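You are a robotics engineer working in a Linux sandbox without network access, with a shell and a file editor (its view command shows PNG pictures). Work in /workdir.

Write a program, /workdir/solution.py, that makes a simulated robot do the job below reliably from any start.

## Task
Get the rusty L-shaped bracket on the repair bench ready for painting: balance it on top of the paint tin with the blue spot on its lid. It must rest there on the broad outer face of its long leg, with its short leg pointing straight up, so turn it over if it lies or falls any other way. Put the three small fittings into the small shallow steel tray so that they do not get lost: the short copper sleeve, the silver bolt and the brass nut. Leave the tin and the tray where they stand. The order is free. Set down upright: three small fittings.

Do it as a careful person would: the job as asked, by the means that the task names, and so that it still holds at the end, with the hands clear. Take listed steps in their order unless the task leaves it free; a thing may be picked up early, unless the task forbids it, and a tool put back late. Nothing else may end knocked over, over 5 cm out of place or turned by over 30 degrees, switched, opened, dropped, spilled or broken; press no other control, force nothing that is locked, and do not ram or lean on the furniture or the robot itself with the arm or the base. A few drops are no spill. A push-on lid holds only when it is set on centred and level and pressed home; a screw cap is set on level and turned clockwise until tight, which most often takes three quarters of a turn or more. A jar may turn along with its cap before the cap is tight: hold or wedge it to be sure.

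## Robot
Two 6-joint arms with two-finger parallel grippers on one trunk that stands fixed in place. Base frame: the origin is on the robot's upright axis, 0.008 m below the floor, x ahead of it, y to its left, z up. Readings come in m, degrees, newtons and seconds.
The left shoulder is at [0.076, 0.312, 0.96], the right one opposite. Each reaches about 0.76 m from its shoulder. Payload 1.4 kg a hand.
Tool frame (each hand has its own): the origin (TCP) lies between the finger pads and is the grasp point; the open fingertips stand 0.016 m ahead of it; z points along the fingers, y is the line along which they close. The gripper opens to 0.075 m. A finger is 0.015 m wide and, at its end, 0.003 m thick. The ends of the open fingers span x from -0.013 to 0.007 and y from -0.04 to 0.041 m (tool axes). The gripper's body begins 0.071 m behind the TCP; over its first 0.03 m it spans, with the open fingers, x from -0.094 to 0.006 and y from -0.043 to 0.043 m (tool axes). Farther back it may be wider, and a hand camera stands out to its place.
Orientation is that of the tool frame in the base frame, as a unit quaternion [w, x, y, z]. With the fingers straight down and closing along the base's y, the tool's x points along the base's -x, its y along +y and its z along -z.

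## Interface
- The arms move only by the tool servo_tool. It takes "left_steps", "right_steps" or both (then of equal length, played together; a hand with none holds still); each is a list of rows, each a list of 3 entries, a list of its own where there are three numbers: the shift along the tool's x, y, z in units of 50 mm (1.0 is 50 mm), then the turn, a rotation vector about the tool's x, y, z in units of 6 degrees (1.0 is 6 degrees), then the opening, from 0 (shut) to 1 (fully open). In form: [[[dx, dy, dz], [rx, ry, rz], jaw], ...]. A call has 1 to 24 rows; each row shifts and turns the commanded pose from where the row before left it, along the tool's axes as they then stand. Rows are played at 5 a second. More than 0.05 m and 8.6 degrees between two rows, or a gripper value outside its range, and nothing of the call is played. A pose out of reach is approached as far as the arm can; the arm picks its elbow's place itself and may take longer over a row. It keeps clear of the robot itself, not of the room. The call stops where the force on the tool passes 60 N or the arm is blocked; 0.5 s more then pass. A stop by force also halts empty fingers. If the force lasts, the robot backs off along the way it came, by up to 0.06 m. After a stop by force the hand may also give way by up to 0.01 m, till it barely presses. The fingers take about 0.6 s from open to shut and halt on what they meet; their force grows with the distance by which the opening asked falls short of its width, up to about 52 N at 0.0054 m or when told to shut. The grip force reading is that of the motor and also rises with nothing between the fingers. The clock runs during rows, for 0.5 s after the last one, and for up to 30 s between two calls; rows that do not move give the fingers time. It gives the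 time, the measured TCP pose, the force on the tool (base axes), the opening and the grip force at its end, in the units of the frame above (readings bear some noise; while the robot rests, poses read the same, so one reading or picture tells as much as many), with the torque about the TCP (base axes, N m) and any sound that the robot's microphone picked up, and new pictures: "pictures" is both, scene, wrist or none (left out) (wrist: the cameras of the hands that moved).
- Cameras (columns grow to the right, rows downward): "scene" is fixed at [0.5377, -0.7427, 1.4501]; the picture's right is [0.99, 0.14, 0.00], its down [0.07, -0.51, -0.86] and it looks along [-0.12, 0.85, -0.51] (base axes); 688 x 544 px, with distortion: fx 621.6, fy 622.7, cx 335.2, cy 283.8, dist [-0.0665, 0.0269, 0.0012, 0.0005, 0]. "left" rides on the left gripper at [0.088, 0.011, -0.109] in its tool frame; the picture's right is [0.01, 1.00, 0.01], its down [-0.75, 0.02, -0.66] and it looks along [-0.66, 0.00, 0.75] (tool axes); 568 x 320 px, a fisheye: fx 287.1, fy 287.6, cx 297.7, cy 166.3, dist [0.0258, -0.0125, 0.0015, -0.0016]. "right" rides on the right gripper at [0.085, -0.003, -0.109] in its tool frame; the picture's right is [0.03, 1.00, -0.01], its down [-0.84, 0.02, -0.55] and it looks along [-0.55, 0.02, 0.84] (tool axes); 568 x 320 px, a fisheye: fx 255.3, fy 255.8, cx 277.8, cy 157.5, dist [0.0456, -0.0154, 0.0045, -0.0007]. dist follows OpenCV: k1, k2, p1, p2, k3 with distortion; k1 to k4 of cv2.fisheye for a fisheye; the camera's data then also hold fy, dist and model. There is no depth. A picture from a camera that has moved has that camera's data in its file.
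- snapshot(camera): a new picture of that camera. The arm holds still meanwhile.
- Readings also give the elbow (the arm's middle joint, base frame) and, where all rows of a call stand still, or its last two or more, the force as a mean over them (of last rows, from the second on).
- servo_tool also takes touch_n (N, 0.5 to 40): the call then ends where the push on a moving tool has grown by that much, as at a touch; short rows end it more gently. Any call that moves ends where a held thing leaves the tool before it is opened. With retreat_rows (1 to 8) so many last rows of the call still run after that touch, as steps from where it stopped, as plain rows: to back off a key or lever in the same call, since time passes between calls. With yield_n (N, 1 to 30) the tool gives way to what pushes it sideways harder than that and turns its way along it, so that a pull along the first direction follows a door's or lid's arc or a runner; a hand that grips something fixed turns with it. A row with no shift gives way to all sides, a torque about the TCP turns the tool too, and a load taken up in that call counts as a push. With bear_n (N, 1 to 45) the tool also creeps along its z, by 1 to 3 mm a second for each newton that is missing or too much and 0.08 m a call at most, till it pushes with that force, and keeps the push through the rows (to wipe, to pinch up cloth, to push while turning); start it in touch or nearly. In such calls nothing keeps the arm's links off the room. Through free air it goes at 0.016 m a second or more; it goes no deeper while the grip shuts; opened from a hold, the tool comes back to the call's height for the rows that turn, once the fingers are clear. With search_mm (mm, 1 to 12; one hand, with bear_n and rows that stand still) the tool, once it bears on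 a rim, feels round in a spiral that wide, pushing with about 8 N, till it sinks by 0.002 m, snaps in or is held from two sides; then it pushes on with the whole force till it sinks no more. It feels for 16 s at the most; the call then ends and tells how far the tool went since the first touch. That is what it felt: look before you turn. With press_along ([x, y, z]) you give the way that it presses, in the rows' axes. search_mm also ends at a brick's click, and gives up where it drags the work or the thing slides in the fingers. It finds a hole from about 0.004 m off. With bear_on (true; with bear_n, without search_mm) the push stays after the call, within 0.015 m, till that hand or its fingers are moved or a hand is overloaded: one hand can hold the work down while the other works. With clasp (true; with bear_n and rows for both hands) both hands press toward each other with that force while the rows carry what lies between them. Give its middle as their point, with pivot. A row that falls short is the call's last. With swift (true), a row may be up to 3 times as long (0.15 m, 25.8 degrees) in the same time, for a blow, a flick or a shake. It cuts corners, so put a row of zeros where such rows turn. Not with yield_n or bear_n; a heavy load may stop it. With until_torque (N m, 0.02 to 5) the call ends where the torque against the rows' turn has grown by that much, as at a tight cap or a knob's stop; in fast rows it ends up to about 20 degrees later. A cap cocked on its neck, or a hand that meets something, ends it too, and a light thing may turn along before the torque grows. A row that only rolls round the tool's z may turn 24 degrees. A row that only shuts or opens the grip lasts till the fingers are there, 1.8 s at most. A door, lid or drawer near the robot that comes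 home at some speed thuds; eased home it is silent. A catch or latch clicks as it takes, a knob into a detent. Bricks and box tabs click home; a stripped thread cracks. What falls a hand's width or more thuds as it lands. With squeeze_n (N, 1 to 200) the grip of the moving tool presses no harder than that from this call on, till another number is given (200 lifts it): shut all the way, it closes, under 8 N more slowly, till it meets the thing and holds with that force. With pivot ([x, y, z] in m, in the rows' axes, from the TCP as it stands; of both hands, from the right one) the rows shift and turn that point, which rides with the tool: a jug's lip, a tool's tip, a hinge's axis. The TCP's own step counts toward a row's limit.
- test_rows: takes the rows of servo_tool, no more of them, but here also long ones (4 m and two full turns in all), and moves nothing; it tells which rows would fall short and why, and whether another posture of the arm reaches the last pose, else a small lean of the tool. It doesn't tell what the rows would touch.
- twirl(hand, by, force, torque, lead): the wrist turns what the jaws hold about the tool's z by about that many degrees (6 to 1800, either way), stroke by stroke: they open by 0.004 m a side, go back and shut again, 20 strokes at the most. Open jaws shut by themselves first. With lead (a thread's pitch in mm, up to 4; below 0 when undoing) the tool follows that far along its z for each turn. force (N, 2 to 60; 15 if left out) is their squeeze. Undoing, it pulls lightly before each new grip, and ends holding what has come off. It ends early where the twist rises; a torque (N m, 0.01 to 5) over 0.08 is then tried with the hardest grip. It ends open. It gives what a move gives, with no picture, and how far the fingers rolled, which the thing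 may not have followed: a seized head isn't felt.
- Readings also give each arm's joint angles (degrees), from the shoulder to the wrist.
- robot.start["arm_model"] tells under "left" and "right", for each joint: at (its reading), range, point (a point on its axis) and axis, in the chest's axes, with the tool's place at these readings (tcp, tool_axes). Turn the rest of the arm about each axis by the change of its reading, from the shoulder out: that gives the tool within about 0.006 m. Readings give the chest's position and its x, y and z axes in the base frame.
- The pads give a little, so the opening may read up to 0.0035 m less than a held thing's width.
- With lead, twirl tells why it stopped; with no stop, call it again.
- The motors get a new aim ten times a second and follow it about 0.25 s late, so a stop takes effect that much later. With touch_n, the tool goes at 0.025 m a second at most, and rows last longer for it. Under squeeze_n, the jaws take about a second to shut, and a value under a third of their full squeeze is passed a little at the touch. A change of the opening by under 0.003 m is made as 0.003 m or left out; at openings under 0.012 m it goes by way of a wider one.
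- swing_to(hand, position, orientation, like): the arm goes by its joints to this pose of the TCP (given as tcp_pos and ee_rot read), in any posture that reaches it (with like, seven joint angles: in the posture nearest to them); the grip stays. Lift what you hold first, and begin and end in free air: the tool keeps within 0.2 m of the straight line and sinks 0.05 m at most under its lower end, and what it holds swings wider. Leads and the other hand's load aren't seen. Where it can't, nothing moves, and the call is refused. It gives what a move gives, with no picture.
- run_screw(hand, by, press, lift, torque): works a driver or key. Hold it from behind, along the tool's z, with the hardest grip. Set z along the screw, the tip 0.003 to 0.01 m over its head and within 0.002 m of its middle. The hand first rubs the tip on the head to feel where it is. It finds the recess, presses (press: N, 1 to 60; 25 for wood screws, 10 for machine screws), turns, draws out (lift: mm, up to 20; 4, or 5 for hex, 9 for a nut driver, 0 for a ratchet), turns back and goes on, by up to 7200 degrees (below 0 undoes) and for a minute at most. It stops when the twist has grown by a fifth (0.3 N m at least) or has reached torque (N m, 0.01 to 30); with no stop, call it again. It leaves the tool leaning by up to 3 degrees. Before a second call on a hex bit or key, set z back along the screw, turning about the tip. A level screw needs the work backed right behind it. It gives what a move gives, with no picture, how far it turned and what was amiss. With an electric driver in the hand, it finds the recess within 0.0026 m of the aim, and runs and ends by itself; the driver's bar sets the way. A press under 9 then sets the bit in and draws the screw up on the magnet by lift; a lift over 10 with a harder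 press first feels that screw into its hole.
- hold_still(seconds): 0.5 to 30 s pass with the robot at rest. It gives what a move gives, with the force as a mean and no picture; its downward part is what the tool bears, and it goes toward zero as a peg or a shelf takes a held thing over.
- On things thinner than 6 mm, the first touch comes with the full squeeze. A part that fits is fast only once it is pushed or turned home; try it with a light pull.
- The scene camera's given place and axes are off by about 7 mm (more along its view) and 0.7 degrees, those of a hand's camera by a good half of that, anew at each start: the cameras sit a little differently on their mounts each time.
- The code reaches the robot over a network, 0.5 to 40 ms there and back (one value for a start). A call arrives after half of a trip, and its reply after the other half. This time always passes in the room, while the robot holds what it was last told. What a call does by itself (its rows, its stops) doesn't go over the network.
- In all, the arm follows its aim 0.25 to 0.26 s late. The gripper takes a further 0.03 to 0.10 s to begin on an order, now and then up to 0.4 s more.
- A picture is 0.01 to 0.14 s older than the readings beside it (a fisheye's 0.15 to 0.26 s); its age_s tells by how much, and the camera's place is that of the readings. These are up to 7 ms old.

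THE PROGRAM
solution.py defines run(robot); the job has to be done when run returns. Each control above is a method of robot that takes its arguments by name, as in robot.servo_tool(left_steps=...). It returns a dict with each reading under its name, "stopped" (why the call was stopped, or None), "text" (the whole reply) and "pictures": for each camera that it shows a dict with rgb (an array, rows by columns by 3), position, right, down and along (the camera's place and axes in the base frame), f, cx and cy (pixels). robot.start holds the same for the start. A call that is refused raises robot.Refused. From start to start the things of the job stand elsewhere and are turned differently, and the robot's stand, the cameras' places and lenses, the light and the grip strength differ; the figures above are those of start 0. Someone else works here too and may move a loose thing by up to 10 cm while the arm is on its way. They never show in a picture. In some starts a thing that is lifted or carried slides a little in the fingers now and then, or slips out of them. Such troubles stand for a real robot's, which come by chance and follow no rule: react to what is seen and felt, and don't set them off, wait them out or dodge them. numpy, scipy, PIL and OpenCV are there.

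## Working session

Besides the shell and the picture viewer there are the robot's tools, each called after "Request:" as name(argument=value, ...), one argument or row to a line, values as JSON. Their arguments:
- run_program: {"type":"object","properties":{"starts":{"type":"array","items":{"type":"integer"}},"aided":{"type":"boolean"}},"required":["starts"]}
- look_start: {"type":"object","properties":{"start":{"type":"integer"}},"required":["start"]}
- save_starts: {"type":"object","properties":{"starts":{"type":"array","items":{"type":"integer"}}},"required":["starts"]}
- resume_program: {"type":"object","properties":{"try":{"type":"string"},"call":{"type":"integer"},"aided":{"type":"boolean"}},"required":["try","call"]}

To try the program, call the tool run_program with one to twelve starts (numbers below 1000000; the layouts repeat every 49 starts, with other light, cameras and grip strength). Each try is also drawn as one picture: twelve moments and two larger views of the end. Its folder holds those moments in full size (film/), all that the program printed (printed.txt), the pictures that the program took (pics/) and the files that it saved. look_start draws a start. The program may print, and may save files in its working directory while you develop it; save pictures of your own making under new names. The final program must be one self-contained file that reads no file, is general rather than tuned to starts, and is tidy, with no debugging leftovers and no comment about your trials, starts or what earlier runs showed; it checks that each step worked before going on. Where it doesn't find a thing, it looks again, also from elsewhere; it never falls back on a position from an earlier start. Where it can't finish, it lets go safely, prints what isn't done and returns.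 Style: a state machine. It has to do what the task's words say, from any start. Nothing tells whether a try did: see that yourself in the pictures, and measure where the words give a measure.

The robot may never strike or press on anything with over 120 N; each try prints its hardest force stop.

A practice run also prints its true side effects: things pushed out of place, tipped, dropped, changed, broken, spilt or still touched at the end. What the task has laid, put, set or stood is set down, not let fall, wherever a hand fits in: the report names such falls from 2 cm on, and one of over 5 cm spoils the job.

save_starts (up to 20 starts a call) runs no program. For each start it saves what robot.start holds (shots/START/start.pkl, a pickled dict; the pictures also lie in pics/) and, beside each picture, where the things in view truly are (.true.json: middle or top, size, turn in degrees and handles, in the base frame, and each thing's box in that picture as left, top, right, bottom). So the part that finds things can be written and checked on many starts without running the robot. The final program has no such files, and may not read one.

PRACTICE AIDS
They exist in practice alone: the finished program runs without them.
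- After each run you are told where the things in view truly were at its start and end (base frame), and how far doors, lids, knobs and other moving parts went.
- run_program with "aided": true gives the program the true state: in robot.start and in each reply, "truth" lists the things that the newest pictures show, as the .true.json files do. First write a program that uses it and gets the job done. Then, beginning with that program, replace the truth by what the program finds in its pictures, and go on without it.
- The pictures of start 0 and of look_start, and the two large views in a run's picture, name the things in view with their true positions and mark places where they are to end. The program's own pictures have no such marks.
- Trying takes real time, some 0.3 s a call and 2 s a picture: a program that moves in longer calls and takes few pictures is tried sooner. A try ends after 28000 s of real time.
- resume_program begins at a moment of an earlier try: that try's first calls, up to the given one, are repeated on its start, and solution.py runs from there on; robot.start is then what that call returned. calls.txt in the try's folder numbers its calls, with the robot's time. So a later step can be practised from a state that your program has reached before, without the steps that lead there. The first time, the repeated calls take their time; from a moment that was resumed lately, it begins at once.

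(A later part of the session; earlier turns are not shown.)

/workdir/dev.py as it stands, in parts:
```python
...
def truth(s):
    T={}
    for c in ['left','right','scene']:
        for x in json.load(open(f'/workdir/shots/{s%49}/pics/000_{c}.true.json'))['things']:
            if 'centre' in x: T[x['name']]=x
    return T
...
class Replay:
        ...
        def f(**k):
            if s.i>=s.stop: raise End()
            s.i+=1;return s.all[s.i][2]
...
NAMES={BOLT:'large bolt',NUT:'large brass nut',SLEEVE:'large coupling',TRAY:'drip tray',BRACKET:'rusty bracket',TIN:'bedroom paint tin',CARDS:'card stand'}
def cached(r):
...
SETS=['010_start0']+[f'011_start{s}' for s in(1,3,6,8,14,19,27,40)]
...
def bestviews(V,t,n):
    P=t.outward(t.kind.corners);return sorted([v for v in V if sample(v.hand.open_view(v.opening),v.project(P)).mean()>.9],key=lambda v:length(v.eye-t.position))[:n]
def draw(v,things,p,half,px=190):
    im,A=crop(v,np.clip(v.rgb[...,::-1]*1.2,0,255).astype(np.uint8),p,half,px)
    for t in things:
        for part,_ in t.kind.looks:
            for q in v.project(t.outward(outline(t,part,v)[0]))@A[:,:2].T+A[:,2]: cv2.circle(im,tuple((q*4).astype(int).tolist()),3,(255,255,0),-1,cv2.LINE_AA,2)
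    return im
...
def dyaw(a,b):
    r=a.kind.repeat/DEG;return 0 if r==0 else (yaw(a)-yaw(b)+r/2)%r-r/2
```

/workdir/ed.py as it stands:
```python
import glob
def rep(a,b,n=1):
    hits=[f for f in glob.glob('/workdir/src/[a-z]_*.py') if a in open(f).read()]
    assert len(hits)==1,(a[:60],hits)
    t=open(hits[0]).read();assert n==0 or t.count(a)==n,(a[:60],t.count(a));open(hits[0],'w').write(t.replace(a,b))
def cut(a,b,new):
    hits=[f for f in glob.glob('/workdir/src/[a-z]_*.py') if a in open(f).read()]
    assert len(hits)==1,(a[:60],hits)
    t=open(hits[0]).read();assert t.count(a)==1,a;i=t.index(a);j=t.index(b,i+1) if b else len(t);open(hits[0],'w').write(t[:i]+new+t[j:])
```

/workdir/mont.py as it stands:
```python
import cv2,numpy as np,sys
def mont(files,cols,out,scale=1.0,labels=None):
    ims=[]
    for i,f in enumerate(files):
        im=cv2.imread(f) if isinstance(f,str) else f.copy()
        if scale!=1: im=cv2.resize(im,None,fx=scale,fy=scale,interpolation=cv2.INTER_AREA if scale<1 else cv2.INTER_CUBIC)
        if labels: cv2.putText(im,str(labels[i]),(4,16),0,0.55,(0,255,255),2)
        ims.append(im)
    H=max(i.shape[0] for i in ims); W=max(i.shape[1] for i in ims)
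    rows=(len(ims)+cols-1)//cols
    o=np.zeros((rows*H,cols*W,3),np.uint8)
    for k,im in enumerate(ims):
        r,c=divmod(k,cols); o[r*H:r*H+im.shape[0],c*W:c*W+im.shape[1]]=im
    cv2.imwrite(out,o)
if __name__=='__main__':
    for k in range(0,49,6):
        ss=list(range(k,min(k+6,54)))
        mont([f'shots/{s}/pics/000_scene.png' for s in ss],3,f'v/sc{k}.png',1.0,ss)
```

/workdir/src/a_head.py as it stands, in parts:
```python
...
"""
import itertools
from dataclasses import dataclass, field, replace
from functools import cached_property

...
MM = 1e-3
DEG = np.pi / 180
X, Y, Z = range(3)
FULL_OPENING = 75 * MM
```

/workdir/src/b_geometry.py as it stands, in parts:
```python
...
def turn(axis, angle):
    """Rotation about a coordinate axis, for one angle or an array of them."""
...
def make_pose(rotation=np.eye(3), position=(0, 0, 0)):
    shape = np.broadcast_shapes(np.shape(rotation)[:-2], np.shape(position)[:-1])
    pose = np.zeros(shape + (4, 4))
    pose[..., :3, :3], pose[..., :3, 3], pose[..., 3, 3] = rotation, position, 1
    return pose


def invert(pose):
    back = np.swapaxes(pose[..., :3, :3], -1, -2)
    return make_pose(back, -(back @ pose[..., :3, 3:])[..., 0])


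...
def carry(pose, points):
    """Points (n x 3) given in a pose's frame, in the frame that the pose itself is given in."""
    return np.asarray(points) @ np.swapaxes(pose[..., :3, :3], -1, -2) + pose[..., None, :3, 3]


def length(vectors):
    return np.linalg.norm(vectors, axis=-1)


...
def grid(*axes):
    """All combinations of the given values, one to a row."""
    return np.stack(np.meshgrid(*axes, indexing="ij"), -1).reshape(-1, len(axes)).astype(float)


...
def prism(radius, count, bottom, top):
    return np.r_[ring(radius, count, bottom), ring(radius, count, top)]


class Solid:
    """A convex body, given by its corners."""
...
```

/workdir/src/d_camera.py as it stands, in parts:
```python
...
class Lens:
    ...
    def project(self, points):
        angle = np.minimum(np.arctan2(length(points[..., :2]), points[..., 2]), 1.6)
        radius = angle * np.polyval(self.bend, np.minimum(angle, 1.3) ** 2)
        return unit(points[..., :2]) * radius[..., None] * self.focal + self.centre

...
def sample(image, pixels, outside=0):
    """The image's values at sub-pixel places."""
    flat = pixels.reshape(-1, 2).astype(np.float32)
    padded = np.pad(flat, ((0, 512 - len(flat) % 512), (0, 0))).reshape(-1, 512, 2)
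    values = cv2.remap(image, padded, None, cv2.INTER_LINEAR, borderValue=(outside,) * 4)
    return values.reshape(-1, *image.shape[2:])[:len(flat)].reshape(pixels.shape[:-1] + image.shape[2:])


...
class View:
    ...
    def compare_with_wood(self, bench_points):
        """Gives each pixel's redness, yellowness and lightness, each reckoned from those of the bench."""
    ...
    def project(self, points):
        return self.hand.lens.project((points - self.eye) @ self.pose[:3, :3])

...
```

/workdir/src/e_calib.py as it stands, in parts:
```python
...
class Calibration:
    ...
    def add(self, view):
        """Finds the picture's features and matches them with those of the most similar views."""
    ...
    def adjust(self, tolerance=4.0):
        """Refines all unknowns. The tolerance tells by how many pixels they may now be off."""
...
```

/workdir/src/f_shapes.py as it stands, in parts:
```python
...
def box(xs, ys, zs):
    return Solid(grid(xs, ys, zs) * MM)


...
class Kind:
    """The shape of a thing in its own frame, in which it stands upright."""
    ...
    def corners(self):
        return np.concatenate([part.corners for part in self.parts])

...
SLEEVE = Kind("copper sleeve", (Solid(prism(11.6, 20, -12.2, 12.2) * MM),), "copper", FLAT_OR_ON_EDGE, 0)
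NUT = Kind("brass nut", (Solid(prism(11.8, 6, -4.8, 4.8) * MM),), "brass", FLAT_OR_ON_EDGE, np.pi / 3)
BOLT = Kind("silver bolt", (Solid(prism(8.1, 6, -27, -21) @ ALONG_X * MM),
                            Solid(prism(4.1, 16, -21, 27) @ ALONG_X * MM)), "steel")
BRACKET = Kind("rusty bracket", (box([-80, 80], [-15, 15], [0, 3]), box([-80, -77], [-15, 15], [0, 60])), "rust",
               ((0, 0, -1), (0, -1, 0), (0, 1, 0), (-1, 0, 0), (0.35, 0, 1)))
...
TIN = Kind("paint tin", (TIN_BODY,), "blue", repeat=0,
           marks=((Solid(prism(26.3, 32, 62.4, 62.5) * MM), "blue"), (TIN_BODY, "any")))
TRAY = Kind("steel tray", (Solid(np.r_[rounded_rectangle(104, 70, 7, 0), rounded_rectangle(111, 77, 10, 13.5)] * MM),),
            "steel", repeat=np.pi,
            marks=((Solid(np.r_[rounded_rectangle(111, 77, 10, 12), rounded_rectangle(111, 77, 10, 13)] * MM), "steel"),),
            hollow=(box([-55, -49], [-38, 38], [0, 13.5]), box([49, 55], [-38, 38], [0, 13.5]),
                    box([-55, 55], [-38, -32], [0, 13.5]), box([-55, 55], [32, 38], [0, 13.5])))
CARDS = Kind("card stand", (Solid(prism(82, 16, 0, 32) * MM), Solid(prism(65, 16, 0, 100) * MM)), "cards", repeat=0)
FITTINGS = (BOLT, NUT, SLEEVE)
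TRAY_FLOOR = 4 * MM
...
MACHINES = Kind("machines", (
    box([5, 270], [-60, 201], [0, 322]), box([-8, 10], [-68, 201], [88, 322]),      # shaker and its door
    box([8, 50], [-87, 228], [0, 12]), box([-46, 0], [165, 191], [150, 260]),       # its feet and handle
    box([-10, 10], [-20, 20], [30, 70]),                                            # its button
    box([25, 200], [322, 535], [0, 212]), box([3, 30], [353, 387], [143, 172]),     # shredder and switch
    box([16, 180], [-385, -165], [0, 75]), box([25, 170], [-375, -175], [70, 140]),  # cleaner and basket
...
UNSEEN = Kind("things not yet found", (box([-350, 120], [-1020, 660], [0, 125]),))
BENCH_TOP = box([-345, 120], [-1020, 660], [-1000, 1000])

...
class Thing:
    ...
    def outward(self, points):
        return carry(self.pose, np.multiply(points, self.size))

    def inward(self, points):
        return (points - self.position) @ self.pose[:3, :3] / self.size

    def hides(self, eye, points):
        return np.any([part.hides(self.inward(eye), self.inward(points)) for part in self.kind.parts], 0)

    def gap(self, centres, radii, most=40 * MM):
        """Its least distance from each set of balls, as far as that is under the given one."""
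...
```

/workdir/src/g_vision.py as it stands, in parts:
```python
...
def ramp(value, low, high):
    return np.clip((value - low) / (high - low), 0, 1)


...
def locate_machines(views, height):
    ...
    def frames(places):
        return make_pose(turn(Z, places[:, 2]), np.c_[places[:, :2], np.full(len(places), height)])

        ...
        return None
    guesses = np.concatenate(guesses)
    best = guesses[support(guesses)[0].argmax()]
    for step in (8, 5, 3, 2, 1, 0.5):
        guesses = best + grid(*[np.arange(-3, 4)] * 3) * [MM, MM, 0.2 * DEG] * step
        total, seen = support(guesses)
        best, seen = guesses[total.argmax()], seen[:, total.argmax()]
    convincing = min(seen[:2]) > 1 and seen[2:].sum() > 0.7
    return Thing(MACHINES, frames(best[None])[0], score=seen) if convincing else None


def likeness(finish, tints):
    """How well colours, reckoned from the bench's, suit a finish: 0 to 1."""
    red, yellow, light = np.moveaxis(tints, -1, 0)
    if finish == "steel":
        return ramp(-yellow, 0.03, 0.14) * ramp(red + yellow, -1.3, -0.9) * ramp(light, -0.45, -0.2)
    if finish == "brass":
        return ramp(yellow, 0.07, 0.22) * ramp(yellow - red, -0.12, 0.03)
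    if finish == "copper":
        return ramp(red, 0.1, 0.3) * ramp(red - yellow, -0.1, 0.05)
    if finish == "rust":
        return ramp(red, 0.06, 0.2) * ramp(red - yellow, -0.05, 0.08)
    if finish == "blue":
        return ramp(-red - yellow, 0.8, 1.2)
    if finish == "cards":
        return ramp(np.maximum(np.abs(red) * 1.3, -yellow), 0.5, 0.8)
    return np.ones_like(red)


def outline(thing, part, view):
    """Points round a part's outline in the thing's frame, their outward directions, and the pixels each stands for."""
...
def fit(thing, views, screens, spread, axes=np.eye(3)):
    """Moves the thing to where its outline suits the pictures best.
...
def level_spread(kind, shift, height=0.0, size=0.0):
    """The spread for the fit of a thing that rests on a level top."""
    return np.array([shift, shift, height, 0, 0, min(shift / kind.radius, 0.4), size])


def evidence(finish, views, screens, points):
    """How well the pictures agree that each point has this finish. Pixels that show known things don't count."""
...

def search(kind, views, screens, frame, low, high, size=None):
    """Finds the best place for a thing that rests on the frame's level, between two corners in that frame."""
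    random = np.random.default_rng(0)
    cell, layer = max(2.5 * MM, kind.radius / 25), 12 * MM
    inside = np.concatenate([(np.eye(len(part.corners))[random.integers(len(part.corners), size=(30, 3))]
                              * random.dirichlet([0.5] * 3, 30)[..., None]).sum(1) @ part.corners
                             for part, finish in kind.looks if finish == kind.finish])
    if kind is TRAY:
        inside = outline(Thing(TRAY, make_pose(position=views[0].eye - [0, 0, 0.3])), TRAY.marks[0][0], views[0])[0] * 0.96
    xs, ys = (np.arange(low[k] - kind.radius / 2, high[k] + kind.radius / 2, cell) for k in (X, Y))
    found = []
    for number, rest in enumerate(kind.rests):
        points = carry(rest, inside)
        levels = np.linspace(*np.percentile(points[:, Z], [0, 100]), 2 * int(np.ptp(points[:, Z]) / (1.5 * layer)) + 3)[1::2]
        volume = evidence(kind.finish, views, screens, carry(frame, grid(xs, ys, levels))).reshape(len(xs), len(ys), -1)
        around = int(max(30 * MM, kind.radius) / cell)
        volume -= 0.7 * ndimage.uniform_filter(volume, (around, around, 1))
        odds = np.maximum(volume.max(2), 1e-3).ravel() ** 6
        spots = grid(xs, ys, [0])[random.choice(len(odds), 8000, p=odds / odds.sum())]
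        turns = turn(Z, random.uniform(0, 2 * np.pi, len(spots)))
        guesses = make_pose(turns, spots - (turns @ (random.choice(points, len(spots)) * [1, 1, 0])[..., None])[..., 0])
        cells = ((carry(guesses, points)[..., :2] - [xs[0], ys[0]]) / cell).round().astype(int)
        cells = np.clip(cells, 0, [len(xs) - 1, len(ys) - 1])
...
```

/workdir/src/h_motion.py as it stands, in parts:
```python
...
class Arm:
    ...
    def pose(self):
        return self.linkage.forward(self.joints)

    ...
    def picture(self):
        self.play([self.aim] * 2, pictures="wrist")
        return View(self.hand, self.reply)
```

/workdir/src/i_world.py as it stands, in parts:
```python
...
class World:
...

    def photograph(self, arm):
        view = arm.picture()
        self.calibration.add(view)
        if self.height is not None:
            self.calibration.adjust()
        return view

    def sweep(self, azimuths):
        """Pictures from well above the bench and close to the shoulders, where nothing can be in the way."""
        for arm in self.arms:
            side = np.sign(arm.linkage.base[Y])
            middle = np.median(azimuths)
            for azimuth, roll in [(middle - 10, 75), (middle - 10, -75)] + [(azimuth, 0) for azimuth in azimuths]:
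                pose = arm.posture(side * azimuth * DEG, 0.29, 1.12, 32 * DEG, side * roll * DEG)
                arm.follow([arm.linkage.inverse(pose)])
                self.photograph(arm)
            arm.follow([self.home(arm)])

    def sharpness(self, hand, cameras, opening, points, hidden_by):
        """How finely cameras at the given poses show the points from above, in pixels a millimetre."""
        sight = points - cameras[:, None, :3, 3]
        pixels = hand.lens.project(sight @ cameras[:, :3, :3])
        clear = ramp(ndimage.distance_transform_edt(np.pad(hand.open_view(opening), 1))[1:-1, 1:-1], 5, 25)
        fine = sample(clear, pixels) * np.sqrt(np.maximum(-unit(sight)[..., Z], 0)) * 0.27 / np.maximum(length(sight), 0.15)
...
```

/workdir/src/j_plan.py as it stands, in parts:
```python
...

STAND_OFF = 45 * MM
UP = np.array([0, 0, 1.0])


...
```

```bash
cd /workdir && cat > /tmp/e.py <<'E'
from ed import *
rep("import itertools\nfrom dataclasses import dataclass, field, replace\n","import copy\nimport enum\nimport itertools\nfrom collections import Counter\nfrom dataclasses import dataclass, replace\n")
rep("""        return np.any([part.hides(self.inward(eye), self.inward(points)) for part in self.kind.parts], 0)""",
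"""        return np.any([part.hides(self.inward(eye), self.inward(points)) for part in self.kind.hollow or self.kind.parts], 0)""")
rep("Thing(MACHINES, frames(best[None])[0], score=seen)","Thing(MACHINES, frames(best[None])[0])")
rep("""    if kind is TRAY:
        inside = outline(Thing(TRAY, make_pose(position=views[0].eye - [0, 0, 0.3])), TRAY.marks[0][0], views[0])[0] * 0.96
""","""    if kind.hollow:
        inside = np.concatenate([np.linspace(part.low, part.high, 12) for part in kind.hollow])
        inside[:, Z] = kind.corners[:, Z].max() - MM
""")
cut("    def photograph(self, arm):","    def sweep(",'''    def photograph(self, arm):
        """Takes a picture and refines the calibration by it. The known things follow the older pictures."""
        view = arm.picture()
        before, height = np.array([old.pose for old in self.views]), self.height
        self.calibration.add(view)
        if MACHINES in self.things:
            self.calibration.adjust()
            arm.slack = view.slack.copy()
            moves = np.array([old.pose for old in self.views[:-1]]) @ invert(before)
            for kind, thing in self.things.items():
                move = np.average(moves, 0, length(before[:, :3, 3] - thing.position) ** -2)
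                position = np.r_[(move @ thing.pose)[:2, 3], thing.position[Z] + self.height - height]
                self.things[kind] = replace(thing, pose=make_pose(turn(Z, move[Y, X]) @ thing.pose[:3, :3], position))
            view.compare_with_wood(self.bench_points(15 * MM))
        return view

    def bench_points(self, spacing):
        """Points all over the free part of the bench."""
        machines = self.things[MACHINES]
        points = machines.outward(grid(*[np.arange(WORK_AREA[0, k], WORK_AREA[1, k], spacing) for k in (X, Y)], [2 * MM]))
        return points[machines.gap(points[:, None], 0.0) > 0]

''')
rep("BENCH_TOP = box(","WORK_AREA = np.array([[-340, -740], [60, 480]]) * MM\nBENCH_TOP = box(")
E
python /tmp/e.py 2>&1 || PYTHONPATH=. python /tmp/e.py
cat > t8.py <<'E'
from dev import *
for r in SETS:
    V,h,M,th,T=cached(r);g=M.outward(grid(np.arange(-.33,0,.015),np.arange(-.66,.6,.015),[0]))
    for v in V: v.compare_with_wood(g)
    n=int([l for l in open(f'runs/{r}/notes.txt') if 'bolt' in l][0].split()[-1])
    xs,ys=np.arange(-.34,.06,.01),np.arange(-.74,.62,.01)
    P=M.outward(grid(xs,ys,[.06]))
    e=evidence('cards',V[:n],[th[TIN]],P).reshape(len(xs),-1)*(M.gap(P[:,None],0.)>.02).reshape(len(xs),-1)
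    s=ndimage.gaussian_filter(e**2,3);k=s.argmax()
    far=length(P-P[k])>.15
    print(r,s.max().round(3),s.ravel()[far].max().round(3),((P[k]-th[CARDS].position)[:2]*1e3).round(),T['card stand']['size'])
E
python t8.py
```

```text
010_start0 0.287 0.203 [-4. -6.] [0.08, 0.12, 0.03]
011_start1 0.103 0.101 [  90. -357.] [0.08, 0.12, 0.03]
011_start3 0.266 0.135 [  82. -361.] [0.08, 0.12, 0.03]
011_start6 0.295 0.23 [ 168. -426.] [0.08, 0.12, 0.03]
011_start8 0.372 0.274 [4. 3.] [0.08, 0.12, 0.03]
011_start14 0.118 0.115 [  76. -408.] [0.08, 0.12, 0.03]
011_start19 0.181 0.096 [ 130. -702.] [0.08, 0.12, 0.03]
011_start27 0.132 0.123 [ 174. -742.] [0.08, 0.12, 0.03]
011_start40 0.221 0.128 [ 108. -829.] [0.08, 0.12, 0.03]
```

```bash
cd /workdir && sed -i 's/\[th\[TIN\]\],P/[M,th[TIN]],P/' t8.py && sed -i 's/^for r in SETS:/ims=[]\nfor r in SETS:/' t8.py && cat >> t8.py <<'E'
    ims+=[draw(v,[],th[CARDS].position+[0,0,.05],.12,150) for v in bestviews(V,th[CARDS],1)]
mont(ims,9,'v/a.png')
E
python t8.py
```

```text
010_start0 0.287 0.03 [-4. -6.] [0.08, 0.12, 0.03]
011_start1 0.05 0.037 [27. -8.] [0.08, 0.12, 0.03]
011_start3 0.045 0.037 [-104. -784.] [0.08, 0.12, 0.03]
011_start6 0.23 0.072 [36. 13.] [0.08, 0.12, 0.03]
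011_start8 0.326 0.09 [-10.   4.] [0.08, 0.12, 0.03]
011_start14 0.113 0.062 [13.  7.] [0.08, 0.12, 0.03]
011_start19 0.079 0.056 [ 35. -16.] [0.08, 0.12, 0.03]
011_start27 0.059 0.017 [ 40. -21.] [0.08, 0.12, 0.03]
011_start40 0.067 0.008 [ -86. -860.] [0.08, 0.12, 0.03]
```

View /workdir/v/a.png

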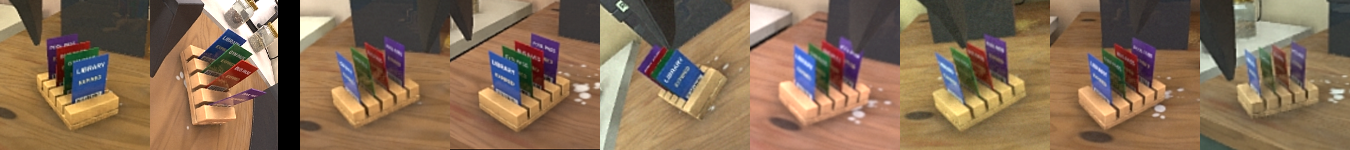

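```bash
cd /workdir && cat > /tmp/e.py <<'E'
from ed import *
cut('CARDS = Kind(','FITTINGS = ','''CARD_BLOCK = box([-40, 40], [-60, 60], [0, 30])
CARDS = Kind("card stand", (CARD_BLOCK, box([-30, 30], [-48, 48], [30, 98])), "pine", repeat=np.pi, marks=((CARD_BLOCK, "pine"),))
''')
rep('''    if finish == "cards":
        return ramp(np.maximum(np.abs(red) * 1.3, -yellow), 0.5, 0.8)
''','''    if finish == "pine":
        return ramp(light, 0.0, 0.14) * ramp(yellow, -0.12, -0.02) * ramp(np.abs(red), 0.25, 0.12)
''')
rep("""        volume = evidence(kind.finish, views, screens, carry(""","""        volume = evidence(kind.finish, views, [] if kind is TIN else screens, carry(""")
E
PYTHONPATH=. python /tmp/e.py
cat > t8.py <<'E'
from dev import *
for r in SETS[int(sys.argv[1])::2]:
    V,h,M,th,T=cached(r);g=M.outward(grid(np.arange(-.33,0,.015),np.arange(-.66,.6,.015),[0]))
    for v in V: v.compare_with_wood(g)
    n=int([l for l in open(f'runs/{r}/notes.txt') if 'bolt' in l][0].split()[-1]);sc=[M];t0=time.time();o=''
    for k in (TIN,CARDS,TRAY,BRACKET,SLEEVE,NUT,BOLT):
        F=search(k,V[:n],sc,M.pose,[-.345,-.75],[.06,.58])
        if not F: o+=' | none';continue
        t=F[0];other=max([f.score for f in F if length(f.position-t.position)>.02 or f.rest!=t.rest or abs(dyaw(f,t))>40]+[0]);sc.append(t)
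        o+=' | %.2f/%.2f e%.0f y%.0f'%(t.score,other,length(t.position-th[k].position)*1e3,dyaw(t,th[k]))
    print(r[9:],'%.0fs'%(time.time()-t0),o)
E
python t8.py 0 & python t8.py 1; wait
```

```text
1 16s  | 0.80/0.19 e1 y0 | 0.20/0.16 e30 y89 | 0.70/0.23 e2 y0 | 0.87/0.62 e1 y-0 | 0.93/0.67 e1 y0 | 0.89/0.65 e1 y-25 | 0.75/0.62 e2 y2
6 10s  | 0.81/0.34 e2 y0 | 0.24/0.18 e88 y-86 | 0.76/0.41 e1 y0 | 0.88/0.55 e3 y-0 | 0.94/0.76 e1 y0 | 0.90/0.64 e2 y-27 | 0.77/0.66 e2 y-6
14 14s  | 0.78/0.28 e2 y0 | 0.19/0.14 e27 y87 | 0.71/0.20 e1 y0 | 0.88/0.39 e1 y-0 | 0.71/0.62 e2 y0 | 0.82/0.63 e2 y30 | 0.74/0.67 e1 y-5
27 14s  | 0.81/0.31 e3 y0 | 0.24/0.20 e27 y90 | 0.81/0.42 e5 y1 | 0.86/0.51 e1 y-0 | 0.76/0.57 e5 y0 | 0.82/0.56 e4 y28 | 0.72/0.60 e7 y0
0 16s  | 0.75/0.28 e3 y0 | 0.20/0.10 e94 y-3 | 0.78/0.33 e0 y0 | 0.85/0.37 e2 y0 | 0.49/0.34 e0 y0 | 0.90/0.70 e2 y28 | 0.63/0.54 e2 y1
3 11s  | 0.83/0.29 e5 y0 | 0.15/0.14 e104 y-71 | 0.79/0.41 e3 y-0 | 0.21/0.21 e102 y-175 | 0.94/0.80 e2 y0 | 0.91/0.73 e3 y29 | 0.72/0.61 e2 y-2
8 8s  | 0.75/0.30 e1 y0 | 0.18/0.15 e89 y-4 | 0.74/0.51 e1 y1 | 0.68/0.57 e6 y178 | 0.77/0.69 e2 y0 | 0.88/0.70 e3 y28 | 0.80/0.70 e2 y-4
19 12s  | 0.87/0.27 e1 y0 | 0.22/0.15 e97 y0 | 0.73/0.28 e1 y0 | 0.90/0.40 e3 y-0 | 0.92/0.80 e1 y0 | 0.91/0.68 e0 y-28 | 0.39/0.32 e2 y2
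40 12s  | 0.85/0.30 e1 y0 | 0.16/0.15 e1207 y-61 | 0.77/0.45 e2 y-0 | 0.91/0.43 e0 y0 | 0.67/0.58 e3 y0 | 0.84/0.64 e2 y30 | 0.80/0.73 e2 y8
```

```bash
cd /workdir && cat > t9.py <<'E'
from dev import *
ims=[]
for r in SETS:
    V,h,M,th,T=cached(r);g=M.outward(grid(np.arange(-.33,0,.015),np.arange(-.66,.6,.015),[0]))
    for v in V: v.compare_with_wood(g)
    c=th[CARDS];v=bestviews(V,c,1)[0];P=c.outward(grid(np.linspace(-.035,.035,6),np.linspace(-.055,.055,8),[.005,.015,.028]))
    print(r,np.percentile(sample(v.tints,v.project(P)),[25,50,75],axis=0).T.ravel().round(2),M.inward(c.position))
    if r in SETS[:3]: ims+=[draw(v,[c],c.position+[0,0,.05],.12,200)]
    if r in (SETS[2],SETS[4]): ims+=[draw(v,[th[BRACKET]],th[BRACKET].position,.12,200) for v in bestviews(V[:18],th[BRACKET],2)];print(M.inward(th[BRACKET].position))
mont(ims,7,'v/a.png')
E
python t9.py
```

```text
010_start0 [-0.25 -0.04 -0.01 -0.68  0.03  0.11  0.01  0.1   0.17] [-0.166  0.396  0.   ]
011_start1 [-0.06 -0.02  0.02 -0.04  0.    0.04 -0.12  0.04  0.16] [-0.137  0.408  0.   ]
011_start3 [-0.04 -0.01  0.02  0.04  0.09  0.12 -0.11  0.08  0.16] [-0.156  0.398  0.   ]
[-0.259 -0.435  0.   ]
011_start6 [-0.18 -0.06 -0.02 -0.04  0.11  0.15 -0.18  0.06  0.15] [-0.226  0.467  0.   ]
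011_start8 [-0.33 -0.1  -0.02 -0.91 -0.2   0.04 -0.07  0.02  0.09] [-0.13   0.425  0.   ]
[-0.162 -0.391  0.   ]
011_start14 [-0.07 -0.03 -0.01  0.02  0.05  0.06 -0.05  0.09  0.16] [-0.162  0.452  0.   ]
011_start19 [-0.06 -0.05 -0.03 -0.01  0.06  0.09 -0.09  0.1   0.15] [-0.216  0.384  0.   ]
011_start27 [-0.04 -0.    0.05 -0.22 -0.06 -0.01 -0.05  0.04  0.21] [-0.158  0.454  0.   ]
011_start40 [-0.03 -0.    0.02 -0.    0.03  0.05 -0.05  0.03  0.1 ] [-0.237  0.475  0.   ]
```

View /workdir/v/a.png

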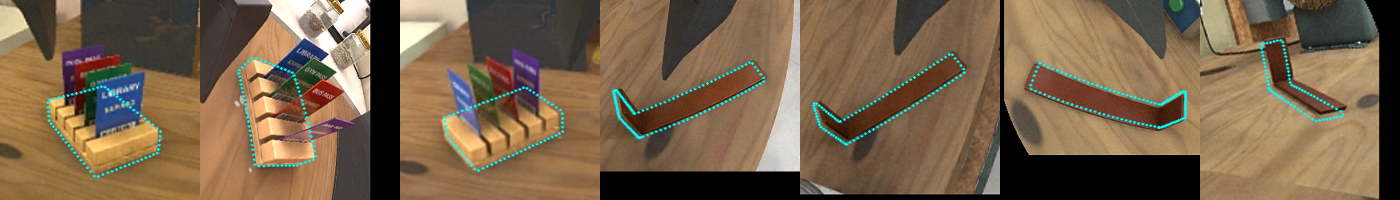

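```bash
cd /workdir && cat > /tmp/e.py <<'E'
from ed import *
cut('CARD_BLOCK = box(','FITTINGS = ','''CARDS = Kind("card stand", (Solid(prism(90, 16, 0, 32) * MM), Solid(prism(75, 16, 0, 100) * MM)))
''')
rep('''    if finish == "pine":
        return ramp(light, 0.0, 0.14) * ramp(yellow, -0.12, -0.02) * ramp(np.abs(red), 0.25, 0.12)
''','''    if finish == "cards":
        return ramp(np.maximum(-1.5 * red, -yellow), 0.5, 0.8)
''')
cut('def search(kind','','''def locate_cards(views, screens, bench_points):
    """Finds the card stand, which is only in the way, by its blue, green and purple cards."""
    votes = evidence("cards", views, screens, bench_points + 65 * MM * UP) ** 2
    centre = bench_points[votes.argmax()]
    for _ in range(3):
        centre = np.average(bench_points, 0, votes * (length(bench_points - centre) < 0.08) + 1e-12)
    return Thing(CARDS, make_pose(position=centre)) if votes.max() > 0.04 else None


def telltale_points(kind):
    """Points in the thing at which its colour is expected."""
    if kind.hollow:
        return np.concatenate([np.linspace([*wall.low[:2], wall.high[Z]], wall.high, 12) for wall in kind.hollow])
    random = np.random.default_rng(0)
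    return np.concatenate([(random.choice(part.corners, (30, 3)) * random.dirichlet([0.5] * 3, 30)[..., None]).sum(1)
                           for part, finish in kind.looks if finish == kind.finish])


def search(kind, views, screens, frame, low, high, size=None):
    """The likely poses of a thing that rests on the frame's level, between two corners in that frame; best first."""
    cell, layer = max(2.5 * MM, kind.radius / 25), 12 * MM
    border = int(kind.radius / cell) + 1
    xs, ys = (np.arange(low[k] - border * cell, high[k] + (border + 1) * cell, cell) for k in (X, Y))
    found = []
    for number, rest in enumerate(kind.rests):
        points = carry(rest, telltale_points(kind))
        levels = np.linspace(*np.percentile(points[:, Z], [0, 100]), 2 * int(np.ptp(points[:, Z]) / (1.5 * layer)) + 3)[1::2]
        volume = evidence(kind.finish, views, [] if kind is TIN else screens, carry(frame, grid(xs, ys, levels)))
        volume = volume.reshape(len(xs), len(ys), -1).transpose(2, 0, 1).astype(np.float32, order="C")
        around = int(max(30 * MM, kind.radius) / cell)
        volume -= 0.7 * ndimage.uniform_filter(volume, (1, around, around))
        windows = np.lib.stride_tricks.sliding_window_view(volume, (len(xs) - 2 * border, len(ys) - 2 * border), (1, 2))
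        level = np.abs(points[:, Z, None] - levels).argmin(1)
        yaws = np.arange(0, max(kind.repeat if number == 0 else 2 * np.pi, 1e-6), 2.5 * cell / kind.radius)
        offsets = (carry(make_pose(turn(Z, yaws)), points) / cell).round().astype(int) + border
        merit = np.array([sum(windows[k, i, j] for k, (i, j, _) in zip(level, cells)) for cells in offsets]) / len(points)
        for _ in range(5 if number == 0 else 2):
            k, i, j = np.unravel_index(merit.argmax(), merit.shape)
            if merit[k, i, j] < 0.06:
                break
            alike = (np.cos(yaws - yaws[k]) > 0.7) | (kind.repeat < 4 and number == 0)
            merit[alike, max(i - border // 2, 0):i + border // 2 + 1, max(j - border // 2, 0):j + border // 2 + 1] = -1
            place = make_pose(turn(Z, yaws[k]), [xs[i + border], ys[j + border], 0])
            start = Thing(kind, frame @ place @ make_pose(rest[:3, :3], rest[:3, 3] * (size or 1)), size or 1)
            thing = fit(start, views, screens, level_spread(kind, 1.5 * cell, size=0 if size else 0.04))
            found.append(replace(thing, score=thing.score * (1 if number == 0 else 0.93)))
    return sorted(found, key=lambda thing: -thing.score)
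''')
rep("STAND_OFF = 45 * MM\nUP = np.array([0, 0, 1.0])\n","STAND_OFF = 45 * MM\n")
rep("X, Y, Z = range(3)\n","X, Y, Z = range(3)\nUP = np.array([0, 0, 1.0])\n")
rep("WORK_AREA = np.array([[-340, -740], [60, 480]]) * MM","WORK_AREA = np.array([[-340, -750], [60, 570]]) * MM")
E
PYTHONPATH=. python /tmp/e.py
python - <<'E'
t=open('t8.py').read()
t=t.replace("        F=search(","""        if k is CARDS:
            P=M.outward(grid(np.arange(-.34,.06,.01),np.arange(-.75,.57,.01),[.002]));P=P[M.gap(P[:,None],0.)>0]
            c=locate_cards(V[:n],sc[1:],P);o+=' | C%s'%(c and (length(c.position-th[k].position)*1e3).round());sc+=[c] if c else [];continue
        F=search(""")
open('t8.py','w').write(t)
E
python t8.py 0 & python t8.py 1; wait
```

```text
1 16s  | 0.81/0.23 e0 y0 | C730.0 | 0.71/0.31 e2 y0 | 0.87/0.47 e1 y-0 | 0.93/0.67 e1 y0 | 0.89/0.65 e2 y26 | 0.75/0.63 e1 y1
6 11s  | 0.81/0.35 e2 y0 | C18.0 | 0.76/0.32 e1 y0 | 0.88/0.55 e3 y-0 | 0.94/0.75 e1 y0 | 0.90/0.64 e2 y-25 | 0.77/0.67 e2 y-6
14 14s  | 0.78/0.28 e2 y0 | C8.0 | 0.71/0.41 e1 y0 | 0.88/0.42 e1 y-0 | 0.69/0.61 e2 y0 | 0.83/0.63 e2 y29 | 0.74/0.67 e1 y-5
27 14s  | 0.81/0.23 e3 y0 | C773.0 | 0.81/0.43 e5 y1 | 0.71/0.65 e23 y-20 | 0.76/0.57 e5 y0 | 0.82/0.55 e4 y28 | 0.72/0.60 e7 y0
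0 15s  | 0.75/0.26 e3 y0 | C20.0 | 0.78/0.33 e0 y0 | 0.85/0.69 e1 y0 | 0.49/0.35 e0 y0 | 0.90/0.69 e2 y-28 | 0.63/0.54 e2 y0
3 12s  | 0.83/0.29 e5 y0 | C729.0 | 0.79/0.36 e3 y-0 | 0.73/0.68 e2 y0 | 0.94/0.80 e2 y0 | 0.91/0.73 e3 y-28 | 0.72/0.61 e2 y-2
8 7s  | 0.75/0.30 e1 y0 | C16.0 | 0.75/0.43 e1 y1 | 0.71/0.59 e8 y178 | 0.76/0.69 e3 y0 | 0.88/0.70 e3 y28 | 0.80/0.67 e2 y-4
19 12s  | 0.87/0.28 e1 y0 | C715.0 | 0.73/0.27 e1 y1 | 0.90/0.41 e3 y-1 | 0.92/0.80 e1 y0 | 0.91/0.68 e0 y-28 | 0.39/0.32 e2 y2
40 11s  | 0.85/0.30 e1 y0 | C832.0 | 0.77/0.47 e2 y-0 | 0.81/0.57 e3 y-3 | 0.67/0.58 e3 y0 | 0.84/0.64 e2 y30 | 0.80/0.73 e2 y8
```

```bash
cd /workdir && cat > /tmp/e.py <<'E'
from ed import *
cut('def locate_cards','def telltale_points','''def locate_cards(views, screens, bench_points):
    """Finds the card stand, which is only in the way, by its blue, green and purple cards."""
    free = np.all([screen.gap(bench_points[:, None], 0.0) > 35 * MM for screen in screens], 0)
    points = bench_points[free]
    votes = evidence("cards", views, [screen for screen in screens if screen.kind is TIN], points + 65 * MM * UP) ** 2
    around = votes * (length(points[:, None] - points) < 0.06)
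    best = around[around.sum(1).argmax()]
    return Thing(CARDS, make_pose(position=np.average(points, 0, best))) if best.max() > 0.04 else None


''')
rep('''            place = make_pose(turn(Z, yaws[k]), [xs[i + border], ys[j + border], 0])
            start = Thing(kind, frame @ place @ make_pose(rest[:3, :3], rest[:3, 3] * (size or 1)), size or 1)
            thing = fit(start, views, screens, level_spread(kind, 1.5 * cell, size=0 if size else 0.04))
            found.append(replace(thing, score=thing.score * (1 if number == 0 else 0.93)))
''','''            end_for_end = [np.pi] if rank == 0 and kind.repeat > np.pi else []
            for yaw in yaws[k] + [0, *end_for_end]:
                place = make_pose(turn(Z, yaw), [xs[i + border], ys[j + border], 0])
                start = Thing(kind, frame @ place @ make_pose(rest[:3, :3], rest[:3, 3] * (size or 1)), size or 1)
                thing = fit(start, views, screens, level_spread(kind, 1.5 * cell, size=0 if size else 0.04))
                found.append(replace(thing, score=thing.score * (1 if number == 0 else 0.93)))
''')
rep("        for _ in range(5 if number == 0 else 2):","        for rank in range(4 if number == 0 else 2):")
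rep("(kind.repeat < 4 and number == 0)","(kind.repeat <= np.pi and number == 0)")
E
PYTHONPATH=. python /tmp/e.py; sed -i 's/V\[:n\],sc\[1:\],P/V[:n],sc,P/; s/,\.01)/,.015)/g' t8.py
python t8.py 0 & python t8.py 1; wait
```

```text
1 16s  | 0.81/0.23 e0 y0 | C731.0 | 0.71/0.31 e2 y0 | 0.87/0.69 e1 y-0 | 0.93/0.67 e1 y0 | 0.89/0.65 e2 y26 | 0.75/0.63 e1 y1
6 11s  | 0.81/0.35 e2 y0 | C10.0 | 0.76/0.32 e1 y0 | 0.88/0.77 e3 y-0 | 0.94/0.75 e1 y0 | 0.90/0.64 e2 y-25 | 0.77/0.67 e2 y-6
14 14s  | 0.78/0.28 e2 y0 | C13.0 | 0.71/0.41 e1 y0 | 0.88/0.56 e1 y-0 | 0.69/0.61 e2 y0 | 0.83/0.63 e2 y29 | 0.74/0.67 e1 y-5
27 16s  | 0.81/0.23 e3 y0 | C764.0 | 0.81/0.43 e5 y1 | 0.15/0.13 e687 y-142 | 0.74/0.54 e5 y0 | 0.82/0.55 e4 y28 | 0.72/0.60 e7 y0
0 16s  | 0.75/0.26 e3 y0 | C23.0 | 0.78/0.33 e0 y0 | 0.85/0.69 e1 y0 | 0.49/0.35 e0 y0 | 0.90/0.69 e2 y-28 | 0.63/0.54 e2 y0
3 12s  | 0.83/0.29 e5 y0 | C729.0 | 0.79/0.36 e3 y-0 | 0.73/0.20 e2 y0 | 0.94/0.80 e2 y0 | 0.91/0.73 e3 y-28 | 0.72/0.61 e2 y-2
8 7s  | 0.75/0.30 e1 y0 | C13.0 | 0.75/0.43 e1 y1 | 0.79/0.71 e5 y-0 | 0.76/0.69 e1 y0 | 0.88/0.70 e3 y28 | 0.80/0.67 e2 y-5
19 12s  | 0.87/0.28 e1 y0 | C708.0 | 0.73/0.27 e1 y1 | 0.90/0.62 e3 y-1 | 0.92/0.80 e1 y0 | 0.91/0.68 e0 y-28 | 0.39/0.31 e2 y2
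40 12s  | 0.85/0.30 e1 y0 | C849.0 | 0.77/0.47 e2 y-0 | 0.91/0.54 e2 y0 | 0.67/0.58 e3 y0 | 0.84/0.64 e2 y30 | 0.80/0.73 e2 y8
```

```bash
cd /workdir && cat > t9.py <<'E'
from dev import *
import dev
old=dev.likeness
def lk(f,t):
    red,yellow,light=np.moveaxis(t,-1,0)
    return {'a':lambda:ramp(np.maximum(-1.5*red,-yellow),.7,1.0),'b':lambda:np.maximum(ramp(-red,.4,.65),ramp(-yellow,.8,1.1)),'c':lambda:np.maximum(ramp(-red,.35,.55),ramp(red-yellow,.6,.9)*ramp(-yellow,.3,.6))}[f]()
dev.likeness=lk
for r in SETS:
    V,h,M,th,T=cached(r);g=M.outward(grid(np.arange(-.33,0,.015),np.arange(-.66,.6,.015),[0]))
    for v in V: v.compare_with_wood(g)
    n=int([l for l in open(f'runs/{r}/notes.txt') if 'bolt' in l][0].split()[-1])
    P=M.outward(grid(np.arange(-.34,.06,.015),np.arange(-.75,.57,.015),[.002]));P=P[(M.gap(P[:,None],0.)>.035)&(th[TIN].gap(P[:,None],0.)>.035)]
    o=''
    for f in 'abc':
        e=evidence(f,V[:n],[th[TIN]],P+.065*UP)**2;a=(e*(length(P[:,None]-P)<.06)).sum(1);near=length(P-th[CARDS].position)<.15
        o+=' | %.1f %.1f e%.0f %s'%(a[near].max(),a[~near].max(),1e3*length(P[near][a[near].argmax()]-th[CARDS].position),M.inward(P[~near][a[~near].argmax()])[:2].round(2))
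    print(r,n,o)
E
python t9.py
```

```text
010_start0 18  | 6.5 0.8 e23 [-0.05 -0.22] | 5.0 0.2 e23 [-0.04  0.48] | 4.5 0.6 e11 [-0.05  0.51]
011_start1 18  | 0.3 0.8 e8 [-0.07 -0.33] | 0.2 0.7 e8 [-0.07 -0.33] | 0.7 1.1 e22 [-0.07 -0.33]
011_start3 10  | 1.1 0.8 e57 [-0.05 -0.31] | 0.7 0.8 e57 [-0.05 -0.31] | 1.8 1.2 e57 [-0.05 -0.31]
011_start6 10  | 5.6 1.4 e14 [-0.07 -0.3 ] | 4.7 1.7 e14 [-0.05 -0.3 ] | 6.8 3.0 e38 [-0.07 -0.3 ]
011_start8 10  | 8.3 0.8 e16 [-0.05  0.56] | 6.5 0.6 e16 [-0.05  0.56] | 8.2 0.9 e60 [-0.05  0.56]
011_start14 15  | 2.4 0.8 e35 [-0.07 -0.3 ] | 1.8 0.9 e35 [-0.07 -0.3 ] | 3.2 1.6 e33 [-0.05 -0.31]
011_start19 10  | 1.3 1.3 e12 [-0.05 -0.3 ] | 0.9 1.3 e12 [-0.07 -0.3 ] | 2.0 2.2 e42 [-0.07 -0.3 ]
011_start27 18  | 0.7 0.6 e30 [-0.05 -0.31] | 0.4 0.5 e30 [-0.07 -0.33] | 1.3 1.0 e28 [-0.07 -0.33]
011_start40 10  | 0.0 3.2 e47 [-0.08 -0.36] | 0.0 1.7 e73 [-0.08 -0.36] | 0.1 1.5 e53 [-0.08 -0.36]
```

```bash
cd /workdir && cat > t9.py <<'E'
from dev import *
R=[]
for s in range(49):
    T=truth(s)
    if 'card stand' not in T: R.append((9,s,''));continue
    c=T['card stand'];C=Thing(Kind('c',(box([-40,40],[-60,60],[-100,130]),)),make_pose(turn(Z,c['yaw']*DEG),c['centre']))
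    R.append(min((round(float(C.gap(Thing(k,make_pose(turn(Z,T[n]['yaw']*DEG),T[n]['centre'])).outward(k.corners)[None],0.,1.)[0]),3),s,k.name) for k,n in NAMES.items() if k is not CARDS and n in T))
print(sorted(R)[:16],sorted(R)[-5:])
E
python t9.py
```

```text
[(0.064, 9, 'brass nut'), (0.067, 1, 'copper sleeve'), (0.089, 27, 'silver bolt'), (0.091, 42, 'brass nut'), (0.092, 36, 'brass nut'), (0.093, 23, 'copper sleeve'), (0.096, 19, 'steel tray'), (0.1, 26, 'copper sleeve'), (0.106, 14, 'brass nut'), (0.11, 4, 'brass nut'), (0.115, 15, 'brass nut'), (0.122, 44, 'brass nut'), (0.129, 3, 'brass nut'), (0.131, 28, 'brass nut'), (0.133, 34, 'brass nut'), (0.133, 43, 'brass nut')] [(0.411, 2, 'silver bolt'), (0.468, 47, 'copper sleeve'), (9, 29, ''), (9, 32, ''), (9, 41, '')]
```

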